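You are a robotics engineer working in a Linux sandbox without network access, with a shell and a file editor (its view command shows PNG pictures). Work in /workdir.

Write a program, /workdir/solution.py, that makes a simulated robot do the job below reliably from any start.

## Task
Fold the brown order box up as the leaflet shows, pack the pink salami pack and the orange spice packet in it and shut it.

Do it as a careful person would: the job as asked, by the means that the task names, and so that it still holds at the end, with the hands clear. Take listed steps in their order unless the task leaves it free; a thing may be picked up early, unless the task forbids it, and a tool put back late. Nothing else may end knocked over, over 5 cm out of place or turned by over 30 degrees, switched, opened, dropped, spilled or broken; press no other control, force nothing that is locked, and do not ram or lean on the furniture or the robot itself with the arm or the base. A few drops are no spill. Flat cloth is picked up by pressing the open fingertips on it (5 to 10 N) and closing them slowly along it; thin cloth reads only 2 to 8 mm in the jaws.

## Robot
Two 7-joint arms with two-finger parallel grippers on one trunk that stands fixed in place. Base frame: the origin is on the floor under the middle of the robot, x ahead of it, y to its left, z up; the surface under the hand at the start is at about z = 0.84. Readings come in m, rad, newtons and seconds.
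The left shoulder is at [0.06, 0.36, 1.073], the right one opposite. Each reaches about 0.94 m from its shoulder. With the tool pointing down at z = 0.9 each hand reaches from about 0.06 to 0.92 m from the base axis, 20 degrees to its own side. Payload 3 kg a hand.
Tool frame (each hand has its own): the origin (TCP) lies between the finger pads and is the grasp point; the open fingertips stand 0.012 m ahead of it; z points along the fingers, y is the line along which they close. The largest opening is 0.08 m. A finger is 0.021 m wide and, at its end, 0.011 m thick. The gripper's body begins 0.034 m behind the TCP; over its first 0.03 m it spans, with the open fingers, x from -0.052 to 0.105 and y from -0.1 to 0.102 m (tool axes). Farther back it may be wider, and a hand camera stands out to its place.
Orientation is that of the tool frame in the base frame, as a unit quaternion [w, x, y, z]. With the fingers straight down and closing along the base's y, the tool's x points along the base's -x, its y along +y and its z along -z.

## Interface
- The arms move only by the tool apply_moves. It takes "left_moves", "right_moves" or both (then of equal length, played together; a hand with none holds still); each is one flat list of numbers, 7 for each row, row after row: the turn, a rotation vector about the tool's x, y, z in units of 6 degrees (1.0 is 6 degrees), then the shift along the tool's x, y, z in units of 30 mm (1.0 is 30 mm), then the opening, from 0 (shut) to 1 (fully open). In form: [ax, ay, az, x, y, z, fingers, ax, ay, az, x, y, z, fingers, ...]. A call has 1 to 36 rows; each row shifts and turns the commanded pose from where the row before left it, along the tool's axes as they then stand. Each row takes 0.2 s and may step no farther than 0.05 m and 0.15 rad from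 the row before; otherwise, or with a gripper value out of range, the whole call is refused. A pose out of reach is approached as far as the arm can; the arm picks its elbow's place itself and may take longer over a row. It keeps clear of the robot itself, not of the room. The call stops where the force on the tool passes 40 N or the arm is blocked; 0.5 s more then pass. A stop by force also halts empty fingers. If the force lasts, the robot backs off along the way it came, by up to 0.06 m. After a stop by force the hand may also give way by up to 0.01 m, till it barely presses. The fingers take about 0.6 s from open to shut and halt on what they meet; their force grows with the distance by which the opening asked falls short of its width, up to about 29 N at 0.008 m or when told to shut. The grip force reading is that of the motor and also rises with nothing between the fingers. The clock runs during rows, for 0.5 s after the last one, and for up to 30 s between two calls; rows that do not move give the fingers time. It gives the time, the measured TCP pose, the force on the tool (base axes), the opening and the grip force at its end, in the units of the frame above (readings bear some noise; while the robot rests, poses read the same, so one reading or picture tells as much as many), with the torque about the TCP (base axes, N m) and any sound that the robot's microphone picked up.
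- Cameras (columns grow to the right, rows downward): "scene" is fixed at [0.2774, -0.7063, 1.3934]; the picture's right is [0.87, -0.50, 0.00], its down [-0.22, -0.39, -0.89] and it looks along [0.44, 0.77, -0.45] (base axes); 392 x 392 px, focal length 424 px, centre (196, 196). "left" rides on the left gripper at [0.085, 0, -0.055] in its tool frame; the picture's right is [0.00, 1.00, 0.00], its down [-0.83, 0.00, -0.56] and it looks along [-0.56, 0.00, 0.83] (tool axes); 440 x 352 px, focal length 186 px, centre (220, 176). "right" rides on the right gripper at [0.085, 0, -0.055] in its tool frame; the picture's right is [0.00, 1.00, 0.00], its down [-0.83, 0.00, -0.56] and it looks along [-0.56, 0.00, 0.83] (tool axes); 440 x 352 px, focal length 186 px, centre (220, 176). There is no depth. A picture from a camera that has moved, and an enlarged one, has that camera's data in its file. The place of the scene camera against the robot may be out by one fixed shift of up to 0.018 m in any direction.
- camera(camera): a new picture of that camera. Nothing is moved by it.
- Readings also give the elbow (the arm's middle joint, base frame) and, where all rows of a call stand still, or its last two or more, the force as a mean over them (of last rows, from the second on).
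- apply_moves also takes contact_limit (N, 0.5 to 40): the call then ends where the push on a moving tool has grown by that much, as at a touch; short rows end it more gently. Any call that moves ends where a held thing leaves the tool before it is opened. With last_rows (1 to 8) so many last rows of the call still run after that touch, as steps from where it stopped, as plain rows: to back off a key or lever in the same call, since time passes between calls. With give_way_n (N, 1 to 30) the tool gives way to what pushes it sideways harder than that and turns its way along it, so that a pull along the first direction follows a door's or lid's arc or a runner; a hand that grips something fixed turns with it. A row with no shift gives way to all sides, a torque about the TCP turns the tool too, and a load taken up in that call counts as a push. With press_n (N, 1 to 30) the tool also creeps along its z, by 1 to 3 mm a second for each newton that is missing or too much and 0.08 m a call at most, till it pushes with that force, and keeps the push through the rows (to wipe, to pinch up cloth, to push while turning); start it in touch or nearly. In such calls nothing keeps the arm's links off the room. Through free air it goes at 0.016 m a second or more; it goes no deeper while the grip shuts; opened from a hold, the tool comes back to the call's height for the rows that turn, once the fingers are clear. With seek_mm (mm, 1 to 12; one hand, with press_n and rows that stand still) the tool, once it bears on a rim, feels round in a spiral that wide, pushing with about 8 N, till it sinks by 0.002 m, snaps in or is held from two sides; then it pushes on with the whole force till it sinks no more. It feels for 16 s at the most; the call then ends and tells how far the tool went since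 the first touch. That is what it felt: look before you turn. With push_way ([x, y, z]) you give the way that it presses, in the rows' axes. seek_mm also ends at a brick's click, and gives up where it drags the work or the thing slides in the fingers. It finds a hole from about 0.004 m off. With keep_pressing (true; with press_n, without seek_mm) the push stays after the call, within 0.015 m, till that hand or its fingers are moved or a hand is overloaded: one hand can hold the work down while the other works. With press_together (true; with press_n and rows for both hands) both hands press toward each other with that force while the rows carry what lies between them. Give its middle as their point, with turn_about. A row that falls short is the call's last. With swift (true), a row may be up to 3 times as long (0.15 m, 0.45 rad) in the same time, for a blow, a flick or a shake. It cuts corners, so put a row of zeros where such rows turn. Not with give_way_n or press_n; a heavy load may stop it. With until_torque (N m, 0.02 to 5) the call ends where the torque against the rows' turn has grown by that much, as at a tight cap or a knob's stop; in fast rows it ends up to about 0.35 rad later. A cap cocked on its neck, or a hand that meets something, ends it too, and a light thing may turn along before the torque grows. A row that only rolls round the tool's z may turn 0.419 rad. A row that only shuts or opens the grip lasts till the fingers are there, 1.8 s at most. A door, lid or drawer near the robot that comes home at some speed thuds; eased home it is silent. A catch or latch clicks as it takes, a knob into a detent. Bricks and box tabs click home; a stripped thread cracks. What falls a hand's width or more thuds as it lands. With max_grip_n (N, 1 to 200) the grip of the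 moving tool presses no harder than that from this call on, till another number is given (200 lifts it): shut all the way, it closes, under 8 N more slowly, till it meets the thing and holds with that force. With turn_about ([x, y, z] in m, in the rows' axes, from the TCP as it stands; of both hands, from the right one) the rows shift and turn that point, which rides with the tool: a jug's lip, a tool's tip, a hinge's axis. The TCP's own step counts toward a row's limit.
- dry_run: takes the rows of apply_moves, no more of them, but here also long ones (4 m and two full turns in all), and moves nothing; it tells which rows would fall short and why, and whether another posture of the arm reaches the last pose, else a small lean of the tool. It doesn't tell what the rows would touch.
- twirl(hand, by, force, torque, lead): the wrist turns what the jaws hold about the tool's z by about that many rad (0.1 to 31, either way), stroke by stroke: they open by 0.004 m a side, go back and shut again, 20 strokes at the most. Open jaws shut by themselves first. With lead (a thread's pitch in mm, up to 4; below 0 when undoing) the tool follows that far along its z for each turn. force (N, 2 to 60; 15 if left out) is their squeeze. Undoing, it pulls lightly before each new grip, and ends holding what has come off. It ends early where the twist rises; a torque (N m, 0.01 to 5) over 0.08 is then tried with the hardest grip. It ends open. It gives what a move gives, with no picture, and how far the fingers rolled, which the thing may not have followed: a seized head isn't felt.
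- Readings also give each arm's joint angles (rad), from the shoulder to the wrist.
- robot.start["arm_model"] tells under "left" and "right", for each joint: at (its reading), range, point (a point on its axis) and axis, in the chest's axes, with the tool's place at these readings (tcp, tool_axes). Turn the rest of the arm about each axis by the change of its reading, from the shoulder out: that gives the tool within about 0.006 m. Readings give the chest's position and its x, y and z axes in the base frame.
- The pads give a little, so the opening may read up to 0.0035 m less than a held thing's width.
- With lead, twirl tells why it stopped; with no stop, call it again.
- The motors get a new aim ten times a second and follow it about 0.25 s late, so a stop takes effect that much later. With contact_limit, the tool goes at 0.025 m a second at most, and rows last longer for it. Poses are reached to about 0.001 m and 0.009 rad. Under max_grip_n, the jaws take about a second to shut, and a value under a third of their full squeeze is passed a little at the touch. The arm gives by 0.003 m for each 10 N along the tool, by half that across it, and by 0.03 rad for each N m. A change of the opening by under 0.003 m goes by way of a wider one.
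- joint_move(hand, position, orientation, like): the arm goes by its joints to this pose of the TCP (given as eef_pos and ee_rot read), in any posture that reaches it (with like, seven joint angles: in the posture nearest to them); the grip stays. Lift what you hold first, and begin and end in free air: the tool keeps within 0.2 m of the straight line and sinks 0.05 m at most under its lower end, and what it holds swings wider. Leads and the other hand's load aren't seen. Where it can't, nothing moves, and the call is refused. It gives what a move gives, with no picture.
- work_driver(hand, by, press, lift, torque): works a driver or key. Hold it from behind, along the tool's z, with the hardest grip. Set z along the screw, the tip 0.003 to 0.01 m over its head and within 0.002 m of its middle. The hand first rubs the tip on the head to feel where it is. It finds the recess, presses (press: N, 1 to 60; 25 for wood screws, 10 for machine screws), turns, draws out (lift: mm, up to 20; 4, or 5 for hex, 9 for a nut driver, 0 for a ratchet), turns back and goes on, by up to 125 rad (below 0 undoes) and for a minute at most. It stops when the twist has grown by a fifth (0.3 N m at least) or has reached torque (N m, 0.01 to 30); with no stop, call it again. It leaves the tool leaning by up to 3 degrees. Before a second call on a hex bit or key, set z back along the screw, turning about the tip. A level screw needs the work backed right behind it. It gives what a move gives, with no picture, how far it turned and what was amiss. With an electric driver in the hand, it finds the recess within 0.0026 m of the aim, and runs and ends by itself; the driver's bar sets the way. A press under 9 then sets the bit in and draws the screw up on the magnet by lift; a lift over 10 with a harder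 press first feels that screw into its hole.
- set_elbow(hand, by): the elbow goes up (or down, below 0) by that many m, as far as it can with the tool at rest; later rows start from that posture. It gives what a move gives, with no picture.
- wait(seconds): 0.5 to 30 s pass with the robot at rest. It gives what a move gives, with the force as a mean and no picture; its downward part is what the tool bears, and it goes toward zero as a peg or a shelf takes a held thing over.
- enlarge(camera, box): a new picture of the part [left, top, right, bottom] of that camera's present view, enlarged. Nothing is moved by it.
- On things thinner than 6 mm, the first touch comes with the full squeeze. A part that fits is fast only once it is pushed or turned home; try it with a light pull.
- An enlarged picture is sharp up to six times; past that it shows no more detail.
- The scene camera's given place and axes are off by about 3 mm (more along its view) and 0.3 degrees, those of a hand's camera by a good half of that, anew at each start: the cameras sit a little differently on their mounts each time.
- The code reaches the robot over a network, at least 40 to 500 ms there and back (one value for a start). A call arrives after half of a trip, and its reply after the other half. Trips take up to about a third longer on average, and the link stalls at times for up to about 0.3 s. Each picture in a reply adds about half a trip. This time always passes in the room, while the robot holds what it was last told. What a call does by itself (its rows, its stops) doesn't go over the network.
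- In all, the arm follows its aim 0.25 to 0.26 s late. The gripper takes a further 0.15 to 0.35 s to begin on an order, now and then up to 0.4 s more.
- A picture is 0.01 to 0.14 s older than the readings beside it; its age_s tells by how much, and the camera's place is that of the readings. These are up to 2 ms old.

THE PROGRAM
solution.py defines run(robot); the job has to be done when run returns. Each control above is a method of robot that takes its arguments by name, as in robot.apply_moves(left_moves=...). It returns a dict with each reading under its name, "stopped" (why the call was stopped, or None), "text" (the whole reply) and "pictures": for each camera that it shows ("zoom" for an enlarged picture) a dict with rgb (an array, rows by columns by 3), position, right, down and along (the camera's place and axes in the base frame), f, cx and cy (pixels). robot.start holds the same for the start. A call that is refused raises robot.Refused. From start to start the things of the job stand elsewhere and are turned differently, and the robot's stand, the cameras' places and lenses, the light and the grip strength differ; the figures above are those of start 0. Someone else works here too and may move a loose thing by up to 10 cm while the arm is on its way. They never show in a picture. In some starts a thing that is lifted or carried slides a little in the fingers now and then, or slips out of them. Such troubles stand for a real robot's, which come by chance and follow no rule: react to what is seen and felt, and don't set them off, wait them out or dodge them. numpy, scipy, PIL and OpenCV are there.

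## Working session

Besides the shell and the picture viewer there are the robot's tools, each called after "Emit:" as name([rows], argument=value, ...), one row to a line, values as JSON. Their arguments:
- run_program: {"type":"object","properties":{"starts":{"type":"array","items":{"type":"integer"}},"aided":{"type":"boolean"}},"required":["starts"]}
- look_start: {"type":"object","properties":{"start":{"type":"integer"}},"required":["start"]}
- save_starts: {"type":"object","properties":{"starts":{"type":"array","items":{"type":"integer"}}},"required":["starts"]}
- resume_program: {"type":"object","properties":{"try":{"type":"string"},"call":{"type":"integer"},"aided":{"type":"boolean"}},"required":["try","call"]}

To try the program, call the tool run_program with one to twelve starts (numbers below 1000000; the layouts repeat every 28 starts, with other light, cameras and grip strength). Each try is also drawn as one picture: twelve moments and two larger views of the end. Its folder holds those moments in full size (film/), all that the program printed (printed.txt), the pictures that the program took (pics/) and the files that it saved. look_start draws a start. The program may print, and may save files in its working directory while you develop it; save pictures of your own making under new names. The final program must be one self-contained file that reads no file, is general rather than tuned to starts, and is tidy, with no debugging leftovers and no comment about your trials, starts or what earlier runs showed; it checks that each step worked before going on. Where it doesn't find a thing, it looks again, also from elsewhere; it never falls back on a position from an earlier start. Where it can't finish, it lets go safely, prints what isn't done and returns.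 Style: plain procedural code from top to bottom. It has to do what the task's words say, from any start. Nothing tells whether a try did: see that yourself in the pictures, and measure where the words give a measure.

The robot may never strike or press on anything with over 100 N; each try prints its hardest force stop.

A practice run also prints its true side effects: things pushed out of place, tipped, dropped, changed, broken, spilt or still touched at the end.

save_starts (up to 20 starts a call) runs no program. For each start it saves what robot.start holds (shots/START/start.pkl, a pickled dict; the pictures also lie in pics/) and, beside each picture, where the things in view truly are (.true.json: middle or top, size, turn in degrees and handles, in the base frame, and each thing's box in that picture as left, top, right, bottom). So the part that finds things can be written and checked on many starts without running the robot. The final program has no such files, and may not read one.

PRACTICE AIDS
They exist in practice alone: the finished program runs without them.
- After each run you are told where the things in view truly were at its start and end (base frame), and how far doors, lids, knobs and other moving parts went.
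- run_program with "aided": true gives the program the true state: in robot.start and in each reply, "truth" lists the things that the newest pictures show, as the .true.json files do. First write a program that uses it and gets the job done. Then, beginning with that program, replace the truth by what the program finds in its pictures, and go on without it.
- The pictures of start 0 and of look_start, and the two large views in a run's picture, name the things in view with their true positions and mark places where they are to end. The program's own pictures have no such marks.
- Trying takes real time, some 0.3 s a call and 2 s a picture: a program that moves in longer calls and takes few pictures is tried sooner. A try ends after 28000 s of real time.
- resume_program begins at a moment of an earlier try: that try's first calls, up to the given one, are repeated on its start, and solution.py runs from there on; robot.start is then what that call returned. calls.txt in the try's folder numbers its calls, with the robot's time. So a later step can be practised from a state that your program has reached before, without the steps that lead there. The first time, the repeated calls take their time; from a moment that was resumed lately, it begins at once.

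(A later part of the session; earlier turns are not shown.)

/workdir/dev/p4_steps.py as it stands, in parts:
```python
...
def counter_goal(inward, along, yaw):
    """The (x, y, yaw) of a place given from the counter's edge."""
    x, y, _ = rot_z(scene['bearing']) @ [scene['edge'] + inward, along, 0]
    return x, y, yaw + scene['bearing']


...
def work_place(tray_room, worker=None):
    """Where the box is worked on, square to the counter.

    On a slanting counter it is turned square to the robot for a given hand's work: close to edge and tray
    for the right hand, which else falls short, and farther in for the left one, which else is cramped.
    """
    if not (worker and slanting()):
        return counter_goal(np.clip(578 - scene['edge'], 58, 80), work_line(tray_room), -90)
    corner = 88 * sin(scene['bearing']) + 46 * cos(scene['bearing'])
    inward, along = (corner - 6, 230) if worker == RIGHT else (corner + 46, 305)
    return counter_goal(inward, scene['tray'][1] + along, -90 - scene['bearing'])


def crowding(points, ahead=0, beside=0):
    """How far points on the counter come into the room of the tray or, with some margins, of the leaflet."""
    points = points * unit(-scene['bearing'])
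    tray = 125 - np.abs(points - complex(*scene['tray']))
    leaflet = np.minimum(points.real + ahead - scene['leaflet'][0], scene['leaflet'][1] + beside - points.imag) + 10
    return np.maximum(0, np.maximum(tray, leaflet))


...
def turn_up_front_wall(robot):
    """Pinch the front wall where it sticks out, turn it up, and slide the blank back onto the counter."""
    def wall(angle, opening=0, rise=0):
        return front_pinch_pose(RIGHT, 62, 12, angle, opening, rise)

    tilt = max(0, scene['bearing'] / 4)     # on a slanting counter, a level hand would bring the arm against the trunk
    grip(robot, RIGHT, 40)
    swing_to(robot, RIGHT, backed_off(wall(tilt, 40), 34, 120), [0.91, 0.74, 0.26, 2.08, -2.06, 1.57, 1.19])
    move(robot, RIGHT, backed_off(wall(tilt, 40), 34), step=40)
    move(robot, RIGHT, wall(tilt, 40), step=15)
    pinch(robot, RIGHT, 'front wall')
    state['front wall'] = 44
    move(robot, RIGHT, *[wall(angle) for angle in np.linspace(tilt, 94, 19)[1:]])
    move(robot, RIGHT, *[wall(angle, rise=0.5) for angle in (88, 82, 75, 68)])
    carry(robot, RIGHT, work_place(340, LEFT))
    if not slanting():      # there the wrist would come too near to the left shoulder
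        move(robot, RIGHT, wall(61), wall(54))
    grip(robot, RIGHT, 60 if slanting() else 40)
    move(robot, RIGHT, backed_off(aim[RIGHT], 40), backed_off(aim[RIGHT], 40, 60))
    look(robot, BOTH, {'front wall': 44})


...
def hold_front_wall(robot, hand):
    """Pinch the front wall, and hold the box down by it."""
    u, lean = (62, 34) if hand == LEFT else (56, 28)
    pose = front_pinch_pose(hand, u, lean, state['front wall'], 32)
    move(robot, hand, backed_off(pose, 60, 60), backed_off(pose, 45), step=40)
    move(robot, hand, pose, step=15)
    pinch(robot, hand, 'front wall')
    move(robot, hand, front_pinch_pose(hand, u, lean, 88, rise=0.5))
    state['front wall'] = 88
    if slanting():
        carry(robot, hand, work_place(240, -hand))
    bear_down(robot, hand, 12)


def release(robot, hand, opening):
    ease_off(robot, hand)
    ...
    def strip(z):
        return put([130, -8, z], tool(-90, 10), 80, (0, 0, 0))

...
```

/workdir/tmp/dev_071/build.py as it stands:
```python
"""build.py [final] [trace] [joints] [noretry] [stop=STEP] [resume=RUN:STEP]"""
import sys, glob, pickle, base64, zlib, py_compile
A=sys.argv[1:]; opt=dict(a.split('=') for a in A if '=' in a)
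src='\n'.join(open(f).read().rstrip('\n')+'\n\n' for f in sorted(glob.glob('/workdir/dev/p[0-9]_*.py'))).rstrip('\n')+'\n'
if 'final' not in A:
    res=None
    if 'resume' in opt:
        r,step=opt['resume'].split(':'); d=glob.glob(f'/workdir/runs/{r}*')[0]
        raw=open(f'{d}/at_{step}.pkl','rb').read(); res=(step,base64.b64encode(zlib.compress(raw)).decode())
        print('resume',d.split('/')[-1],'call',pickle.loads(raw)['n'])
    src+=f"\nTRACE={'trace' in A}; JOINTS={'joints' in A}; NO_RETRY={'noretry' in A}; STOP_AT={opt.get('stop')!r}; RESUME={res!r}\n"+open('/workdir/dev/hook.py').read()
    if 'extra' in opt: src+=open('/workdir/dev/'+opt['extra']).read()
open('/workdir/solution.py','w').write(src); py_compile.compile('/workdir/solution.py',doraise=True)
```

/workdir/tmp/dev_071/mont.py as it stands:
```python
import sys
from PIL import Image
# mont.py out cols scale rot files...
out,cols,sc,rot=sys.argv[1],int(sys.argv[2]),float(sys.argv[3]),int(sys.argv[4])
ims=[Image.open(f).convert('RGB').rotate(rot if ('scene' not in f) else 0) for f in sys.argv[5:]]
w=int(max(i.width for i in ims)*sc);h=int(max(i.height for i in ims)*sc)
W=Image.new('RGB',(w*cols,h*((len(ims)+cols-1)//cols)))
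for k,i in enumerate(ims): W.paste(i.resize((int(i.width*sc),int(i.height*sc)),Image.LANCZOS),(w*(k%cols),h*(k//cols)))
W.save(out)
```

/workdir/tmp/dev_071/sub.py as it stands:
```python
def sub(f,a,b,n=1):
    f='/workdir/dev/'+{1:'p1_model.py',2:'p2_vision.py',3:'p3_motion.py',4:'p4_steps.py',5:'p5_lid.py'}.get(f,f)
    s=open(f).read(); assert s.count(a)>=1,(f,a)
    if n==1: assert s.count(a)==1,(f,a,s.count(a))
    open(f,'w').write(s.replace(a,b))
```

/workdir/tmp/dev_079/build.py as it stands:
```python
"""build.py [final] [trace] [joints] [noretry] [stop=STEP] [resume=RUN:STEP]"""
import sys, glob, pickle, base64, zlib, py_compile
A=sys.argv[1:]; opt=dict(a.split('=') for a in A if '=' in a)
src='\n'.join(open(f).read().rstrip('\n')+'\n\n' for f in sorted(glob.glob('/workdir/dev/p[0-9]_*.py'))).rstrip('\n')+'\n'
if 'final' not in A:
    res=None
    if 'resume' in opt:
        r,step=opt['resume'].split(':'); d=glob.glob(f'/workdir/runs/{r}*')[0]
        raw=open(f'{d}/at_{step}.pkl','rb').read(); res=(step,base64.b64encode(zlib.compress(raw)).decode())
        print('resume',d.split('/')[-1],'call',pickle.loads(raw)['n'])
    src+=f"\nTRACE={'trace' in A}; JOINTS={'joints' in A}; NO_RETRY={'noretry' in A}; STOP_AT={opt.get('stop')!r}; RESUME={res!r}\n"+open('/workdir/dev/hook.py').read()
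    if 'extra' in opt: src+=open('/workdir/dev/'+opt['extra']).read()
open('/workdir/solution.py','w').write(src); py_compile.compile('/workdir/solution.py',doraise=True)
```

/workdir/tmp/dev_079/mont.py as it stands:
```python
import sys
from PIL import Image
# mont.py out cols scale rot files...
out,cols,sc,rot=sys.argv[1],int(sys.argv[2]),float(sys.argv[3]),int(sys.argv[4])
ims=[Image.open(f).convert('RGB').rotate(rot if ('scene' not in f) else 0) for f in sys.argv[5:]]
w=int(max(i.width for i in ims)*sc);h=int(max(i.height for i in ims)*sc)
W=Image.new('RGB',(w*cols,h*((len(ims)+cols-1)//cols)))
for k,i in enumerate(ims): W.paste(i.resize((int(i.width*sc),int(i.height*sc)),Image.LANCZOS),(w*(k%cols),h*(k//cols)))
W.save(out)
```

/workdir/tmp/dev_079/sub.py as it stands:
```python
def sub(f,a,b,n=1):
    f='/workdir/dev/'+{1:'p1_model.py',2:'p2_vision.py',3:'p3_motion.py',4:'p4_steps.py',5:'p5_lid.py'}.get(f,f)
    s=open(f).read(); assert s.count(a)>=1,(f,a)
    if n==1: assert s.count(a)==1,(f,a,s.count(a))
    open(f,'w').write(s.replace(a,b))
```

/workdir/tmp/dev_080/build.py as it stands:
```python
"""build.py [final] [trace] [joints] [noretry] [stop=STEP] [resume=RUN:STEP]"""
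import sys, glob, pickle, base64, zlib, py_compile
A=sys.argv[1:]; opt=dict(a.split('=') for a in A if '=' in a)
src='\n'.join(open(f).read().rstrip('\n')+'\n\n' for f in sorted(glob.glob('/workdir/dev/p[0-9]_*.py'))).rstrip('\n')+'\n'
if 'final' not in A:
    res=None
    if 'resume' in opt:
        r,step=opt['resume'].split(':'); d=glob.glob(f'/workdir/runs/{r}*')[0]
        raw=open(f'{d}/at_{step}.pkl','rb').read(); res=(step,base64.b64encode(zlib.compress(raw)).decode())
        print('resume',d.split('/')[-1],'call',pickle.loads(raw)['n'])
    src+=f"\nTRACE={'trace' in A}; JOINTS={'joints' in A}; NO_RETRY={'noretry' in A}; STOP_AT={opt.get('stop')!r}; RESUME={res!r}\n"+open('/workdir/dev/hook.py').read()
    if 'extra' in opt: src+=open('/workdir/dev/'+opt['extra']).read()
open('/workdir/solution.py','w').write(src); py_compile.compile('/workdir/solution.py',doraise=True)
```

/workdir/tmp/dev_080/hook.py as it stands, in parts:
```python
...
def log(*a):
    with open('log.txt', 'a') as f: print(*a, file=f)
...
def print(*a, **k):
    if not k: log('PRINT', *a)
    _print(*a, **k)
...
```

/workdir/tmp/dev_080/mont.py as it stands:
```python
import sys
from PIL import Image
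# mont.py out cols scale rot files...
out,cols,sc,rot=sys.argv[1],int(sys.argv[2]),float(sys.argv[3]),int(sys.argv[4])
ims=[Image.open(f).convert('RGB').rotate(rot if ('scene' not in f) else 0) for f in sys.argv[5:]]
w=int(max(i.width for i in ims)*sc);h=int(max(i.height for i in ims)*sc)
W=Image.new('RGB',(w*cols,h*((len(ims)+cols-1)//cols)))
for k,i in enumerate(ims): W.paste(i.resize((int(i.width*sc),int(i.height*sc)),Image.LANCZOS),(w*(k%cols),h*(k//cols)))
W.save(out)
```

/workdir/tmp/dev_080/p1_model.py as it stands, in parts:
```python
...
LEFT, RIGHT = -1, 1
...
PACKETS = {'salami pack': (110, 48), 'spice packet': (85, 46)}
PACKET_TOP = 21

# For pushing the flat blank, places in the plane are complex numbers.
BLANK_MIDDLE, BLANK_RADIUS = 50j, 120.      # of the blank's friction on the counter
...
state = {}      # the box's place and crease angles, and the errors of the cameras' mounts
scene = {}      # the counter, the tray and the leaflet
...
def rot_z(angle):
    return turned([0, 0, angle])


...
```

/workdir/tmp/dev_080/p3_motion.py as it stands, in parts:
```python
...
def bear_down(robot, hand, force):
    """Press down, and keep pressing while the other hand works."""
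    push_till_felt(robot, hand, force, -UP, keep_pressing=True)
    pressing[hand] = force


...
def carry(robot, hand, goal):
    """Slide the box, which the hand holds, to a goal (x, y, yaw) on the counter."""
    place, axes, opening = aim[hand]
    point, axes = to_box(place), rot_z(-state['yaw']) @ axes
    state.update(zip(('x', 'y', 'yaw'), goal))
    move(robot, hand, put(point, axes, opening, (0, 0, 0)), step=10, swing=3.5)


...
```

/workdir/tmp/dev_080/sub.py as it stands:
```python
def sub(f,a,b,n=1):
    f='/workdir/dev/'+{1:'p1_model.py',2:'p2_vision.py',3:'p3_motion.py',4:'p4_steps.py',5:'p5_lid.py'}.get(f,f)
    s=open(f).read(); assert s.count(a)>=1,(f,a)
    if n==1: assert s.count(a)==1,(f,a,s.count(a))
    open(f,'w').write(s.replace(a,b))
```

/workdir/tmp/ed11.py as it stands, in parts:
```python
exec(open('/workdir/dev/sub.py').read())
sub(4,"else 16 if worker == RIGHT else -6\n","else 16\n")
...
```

```bash
cd /workdir; python3 - <<'E'
exec(open('/workdir/dev/sub.py').read())
sub(4, """    return counter_goal(inward, scene['tray'][1] + along, -90 - scene['bearing'])

""", """    return counter_goal(inward, scene['tray'][1] + along, -90 - scene['bearing'])


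def strip_room():
    \"\"\"How far from the tray the box must lie for a finger to get down between the tray and the right strip.\"\"\"
    behind = scene['tray'][0] - (work_place(0)[:2] @ rot_z(scene['bearing'])[:2, 0] - 14)
    return max(340, 250 + np.sqrt(max(0, TRAY_RADIUS ** 2 - behind ** 2)))

""")
sub(4, "carry(robot, RIGHT, work_place(340, LEFT))", "carry(robot, RIGHT, work_place(strip_room(), LEFT))")
sub(4, "tray = 125 - np.abs(points", "tray = TRAY_RADIUS + 5 - np.abs(points")
sub(1, "PACKET_TOP = 21\n", "PACKET_TOP = 21\nTRAY_RADIUS = 120\n")
sub(4, """    \"\"\"Pinch the front wall, and hold the box down by it.\"\"\"
""", """    \"\"\"Pinch the front wall, and hold the box down by it; farther from the tray if the right strip has stayed flat.\"\"\"
""")
sub(4, """        carry(robot, hand, work_place(240, -hand))
    bear_down(robot, hand, 12)
""", """        carry(robot, hand, work_place(240, -hand))
    elif ('front ear', RIGHT) in done and state['outer wall', RIGHT] < 20:
        carry(robot, hand, (state['x'], state['y'] + 18, state['yaw']))
    bear_down(robot, hand, 12)
""")
E
cat dev/hook.py | head -70; for s in 90 109; do ls runs/082_start$s/pics/*.png | tail -20 | xargs -n1 basename | tr '\n' ' '; echo; done; ls runs/082_start93/pics/*.png | head -20 | xargs -n1 basename | tr '\n' ' '
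```

```text
# ================= dev hook =================
import pickle, base64, sys, time, traceback, zlib
np.set_printoptions(precision=1, suppress=True, linewidth=220)
TR = {}
DEV = dict(n=0, fits=0, t0=time.time(), clock=0)
def log(*a):
    with open('log.txt', 'a') as f: print(*a, file=f)
def short(name):
    if isinstance(name, str): return {'front wall': 'FW', 'back wall': 'BW', 'lid': 'L', 'tuck': 'TF'}.get(name, name)
    return 'LR'[name[1] > 0] + {'front ear': 'FE', 'back ear': 'BE', 'wing': 'W', 'outer wall': 'OW', 'wall top': 'WT', 'inner wall': 'IW'}[name[0]]
def true_name(name):
    if isinstance(name, str): return {'tuck': 'tuck flap'}.get(name, name)
    return NAME[name[1]] + ' ' + {'wing': 'lid wing'}.get(name[0], name[0])
def true_state():
    out = {}
    b = TR.get('brown order box')
    if b and not b.get('old'):
        c = np.array(b['centre'][:2]) * 1000; a = b['yaw']; P = [c]
        for n, l in {'front wall': (0, -46.4), 'back wall': (0, 46.4), 'left outer wall': (-88.3, 0), 'right outer wall': (88.3, 0)}.items():
            if n in TR and not TR[n].get('old'): P.append(np.array(TR[n]['pivot'][:2]) * 1000 - rot_z(a)[:2, :2] @ l)
        c = np.mean(P, 0); out.update(x=c[0], y=c[1], yaw=a, tilt=b.get('tilt'))
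    for name in CREASES:
        t = TR.get(true_name(name))
        if t and not t.get('old') and 'now' in t: out[name] = t['now']
    return out
def angles_text(s, skip_done=True):
    return ' '.join(f'{short(n)}={s[n]:.0f}' for n in CREASES if n in s and abs(s[n]) > 0.9 and not (skip_done and n in done and abs(s[n] - 90) < 4))
def true_text():
    s = true_state(); text = angles_text(s)
    if 'x' in s:
        d = to_box(np.array([s['x'], s['y'], 840]))
        text += f" | box {d[0]:.0f},{d[1]:.0f},{(s['yaw'] - state['yaw'] + 180) % 360 - 180:.0f}" + (f" tilt {s['tilt']}" if s['tilt'] else '')
    for n in ('pink salami pack', 'orange spice packet'):
        if n in TR and not TR[n].get('old'):
            d = to_box(np.array(TR[n]['centre']) * 1000)
            if abs(d[0]) < 150 and abs(d[1]) < 150: text += f" | {n.split()[1]} {d} {(TR[n]['yaw'] - state['yaw'] + 90) % 180 - 90:.0f} t{TR[n].get('tilt')}"
    return text
class Proxy:
    def __init__(self, robot):
        self.robot, self.start, self.Refused = robot, robot.start, robot.Refused
        self.take(robot.start)
    def take(self, r):
        if 'truth' in r:
            tt = r['truth']; tt = tt['things'] if isinstance(tt, dict) else tt
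            for t in TR.values(): t['old'] = True
            for t in tt: TR[t['name'].replace('brown order box ', '')] = dict(t)
        DEV['clock'] = r.get('clock') or DEV['clock']
    def peek(self):
        if 'truth' in self.start:
            DEV['n'] += 1; self.take(self.robot.camera(camera='scene'))
    def __getattr__(self, method):
        def call(**k):
            try: r = getattr(self.robot, method)(**k)
            except self.Refused as e:
                DEV['n'] += 1; log('  REFUSED', method, str(e)[:300]); raise
            DEV['n'] += 1; self.take(r)
            if method in ('apply_moves', 'joint_move'):
                hand = LEFT if 'left_moves' in k or k.get('hand') == 'left' else RIGHT
                n = DEV['n']
                if TRACE: self.peek()
                f = [s for s in traceback.extract_stack() if s.name not in ('call', 'move', 'push', 'grip', 'push_till_felt', 'sink_to')][-1]
                q = r[NAME[hand] + '_ee_rot']; axes = Rotation.from_quat([q[1], q[2], q[3], q[0]]).as_matrix()
                tip = to_box(np.array(r[NAME[hand] + '_eef_pos']) * 1000 + 12 * axes[:, 2])
                F = np.array(r.get(NAME[hand] + '_mean force', r[NAME[hand] + '_ft_force'])) @ rot_z(state['yaw'])
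                ex = [l.replace("hand out of reach, approached as far as the arm can", "OOR")[:170] for l in r['text'].split('\n') if l.strip() and not l.startswith(('left_', 'right_', 'chest', 'clock', 'taken')) and 'force on the tool changed' not in l and 'times;' not in l and 'stops so far' not in l and 'joints allow' not in l]
                log(f" {n} {f.name}:{f.lineno} {NAME[hand][0].upper()} {tip[0]:.0f},{tip[1]:.0f},{tip[2]:.1f} F{F[0]:.0f},{F[1]:.0f},{F[2]:.0f} w{r[NAME[hand] + '_gripper_width'] * 1000:.1f}",
                    ('q' + ','.join(f'{x:.1f}' for x in r[NAME[hand] + '_joint angles'])) if JOINTS else '', '|', true_text() if TRACE else '', *(['!!', ex] if ex else []))
            return r
        return call
406_left.png 408_right.png 410_right.png 412_right.png 419_left.png 425_right.png 427_right.png 429_right.png 439_left.png 441_right.png 444_right.png 446_right.png 452_left.png 458_right.png 460_left.png 462_right.png 477_left.png 479_right.png 501_left.png 503_right.png 
407_right.png 409_right.png 416_left.png 423_right.png 425_right.png 427_right.png 429_right.png 440_left.png 442_right.png 444_right.png 446_right.png 448_right.png 454_left.png 462_right.png 464_left.png 466_right.png 480_left.png 482_right.png 504_left.png 506_right.png 
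000_left.png 000_right.png 000_scene.png 001_left.png 002_right.png 006_left.png 029_right.png 033_left.png 041_left.png 049_left.png 059_left.png 067_left.png 075_left.png 079_right.png 081_right.png 083_right.png 088_left.png 091_left.png 093_left.png 101_left.png 
```

```bash
cd /workdir; A=runs/082_start90/pics; B=runs/082_start109/pics; C=runs/082_start93/pics; python3 dev/mont.py tmp/m.png 4 0.8 0 $A/427_right.png $A/429_right.png $A/444_right.png $A/446_right.png $B/427_right.png $B/429_right.png $B/446_right.png $B/448_right.png $C/041_left.png $C/049_left.png $C/059_left.png $C/067_left.png; sed -n '70,140p' dev/hook.py | grep -n "def \|STOP" 
```

```text
3:def make_view(picture, hand):
8:def fit_box(views, *args, **kw):
19:def attempt(robot, step):
23:    if step.__name__ == STOP_AT: return False
29:def print(*a, **k):
33:def let_go(robot):
38:def begin(robot):
47:def run(robot):
```

View /workdir/tmp/m.png

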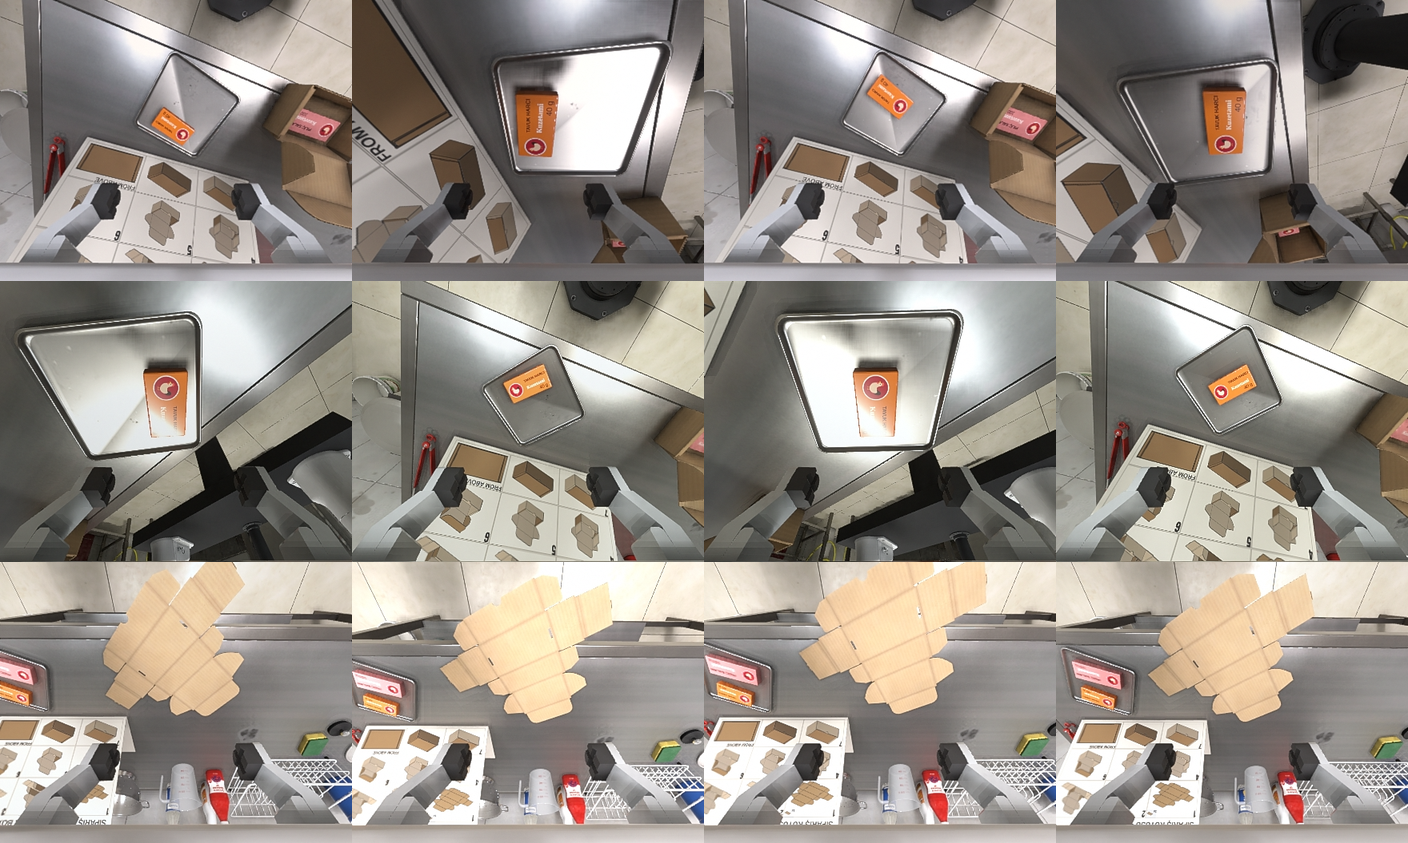

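```bash
cd /workdir; cat > dev/x_room.py <<'E'

_strip_room = strip_room
def strip_room():
    room = _strip_room()
    if scene['edge'] < 520 and scene['tray'][0] < 629 and -112 < scene['tray'][1] < -70: room = 331
    log('ROOM', room, _strip_room(), scene['tray'], scene['edge'])
    return room
E
python3 dev/build.py joints stop=open_lid_wide extra=x_room.py; tail -12 solution.py; python3 - <<'E'
exec(open('/workdir/dev/fitlib.py').read())
for edge,tray,b in ((503,(616,-93),0),(552,(651,-193),0),(504,(630,-30),0),(503,(642,-79),0),(553,(717,-82),0),(505,(630,-241),45),(603,(752,-250),0)):
    scene.update(edge=edge,tray=np.array(tray,float),bearing=b,leaflet=np.array([750,-100.])); print(tray,round(strip_room()))
E
```

```text
    try: _run(proxy)
    except SystemExit: pass
    except Exception:
        log(traceback.format_exc()); raise
    log(f"== end call {DEV['n']} t={DEV['clock']} real {time.time() - DEV['t0']:.0f}s")

_strip_room = strip_room
def strip_room():
    room = _strip_room()
    if scene['edge'] < 520 and scene['tray'][0] < 629 and -112 < scene['tray'][1] < -70: room = 331
    log('ROOM', room, _strip_room(), scene['tray'], scene['edge'])
    return room
Traceback (most recent call last):
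  File "<stdin>", line 3, in <module>
NameError: name 'strip_room' is not defined
```

```bash
cd /workdir; cp solution.py tmp/runA.py; python3 - <<'E'
import glob
exec('\n'.join(open(f).read() for f in sorted(glob.glob('/workdir/dev/p[0-9]_*.py'))))
for edge,tray,b in ((503,(616,-93),0),(552,(651,-193),0),(504,(630,-30),0),(503,(642,-79),0),(553,(717,-82),0),(505,(630,-241),45),(603,(752,-250),0)):
    scene.update(edge=edge,tray=np.array(tray,float),bearing=b,leaflet=np.array([750,-100.])); print(tray,round(strip_room()))
E
```

```text
(616, -93) 358
(651, -193) 357
(630, -30) 350
(642, -79) 341
(717, -82) 340
(630, -241) 350
(752, -250) 340
```

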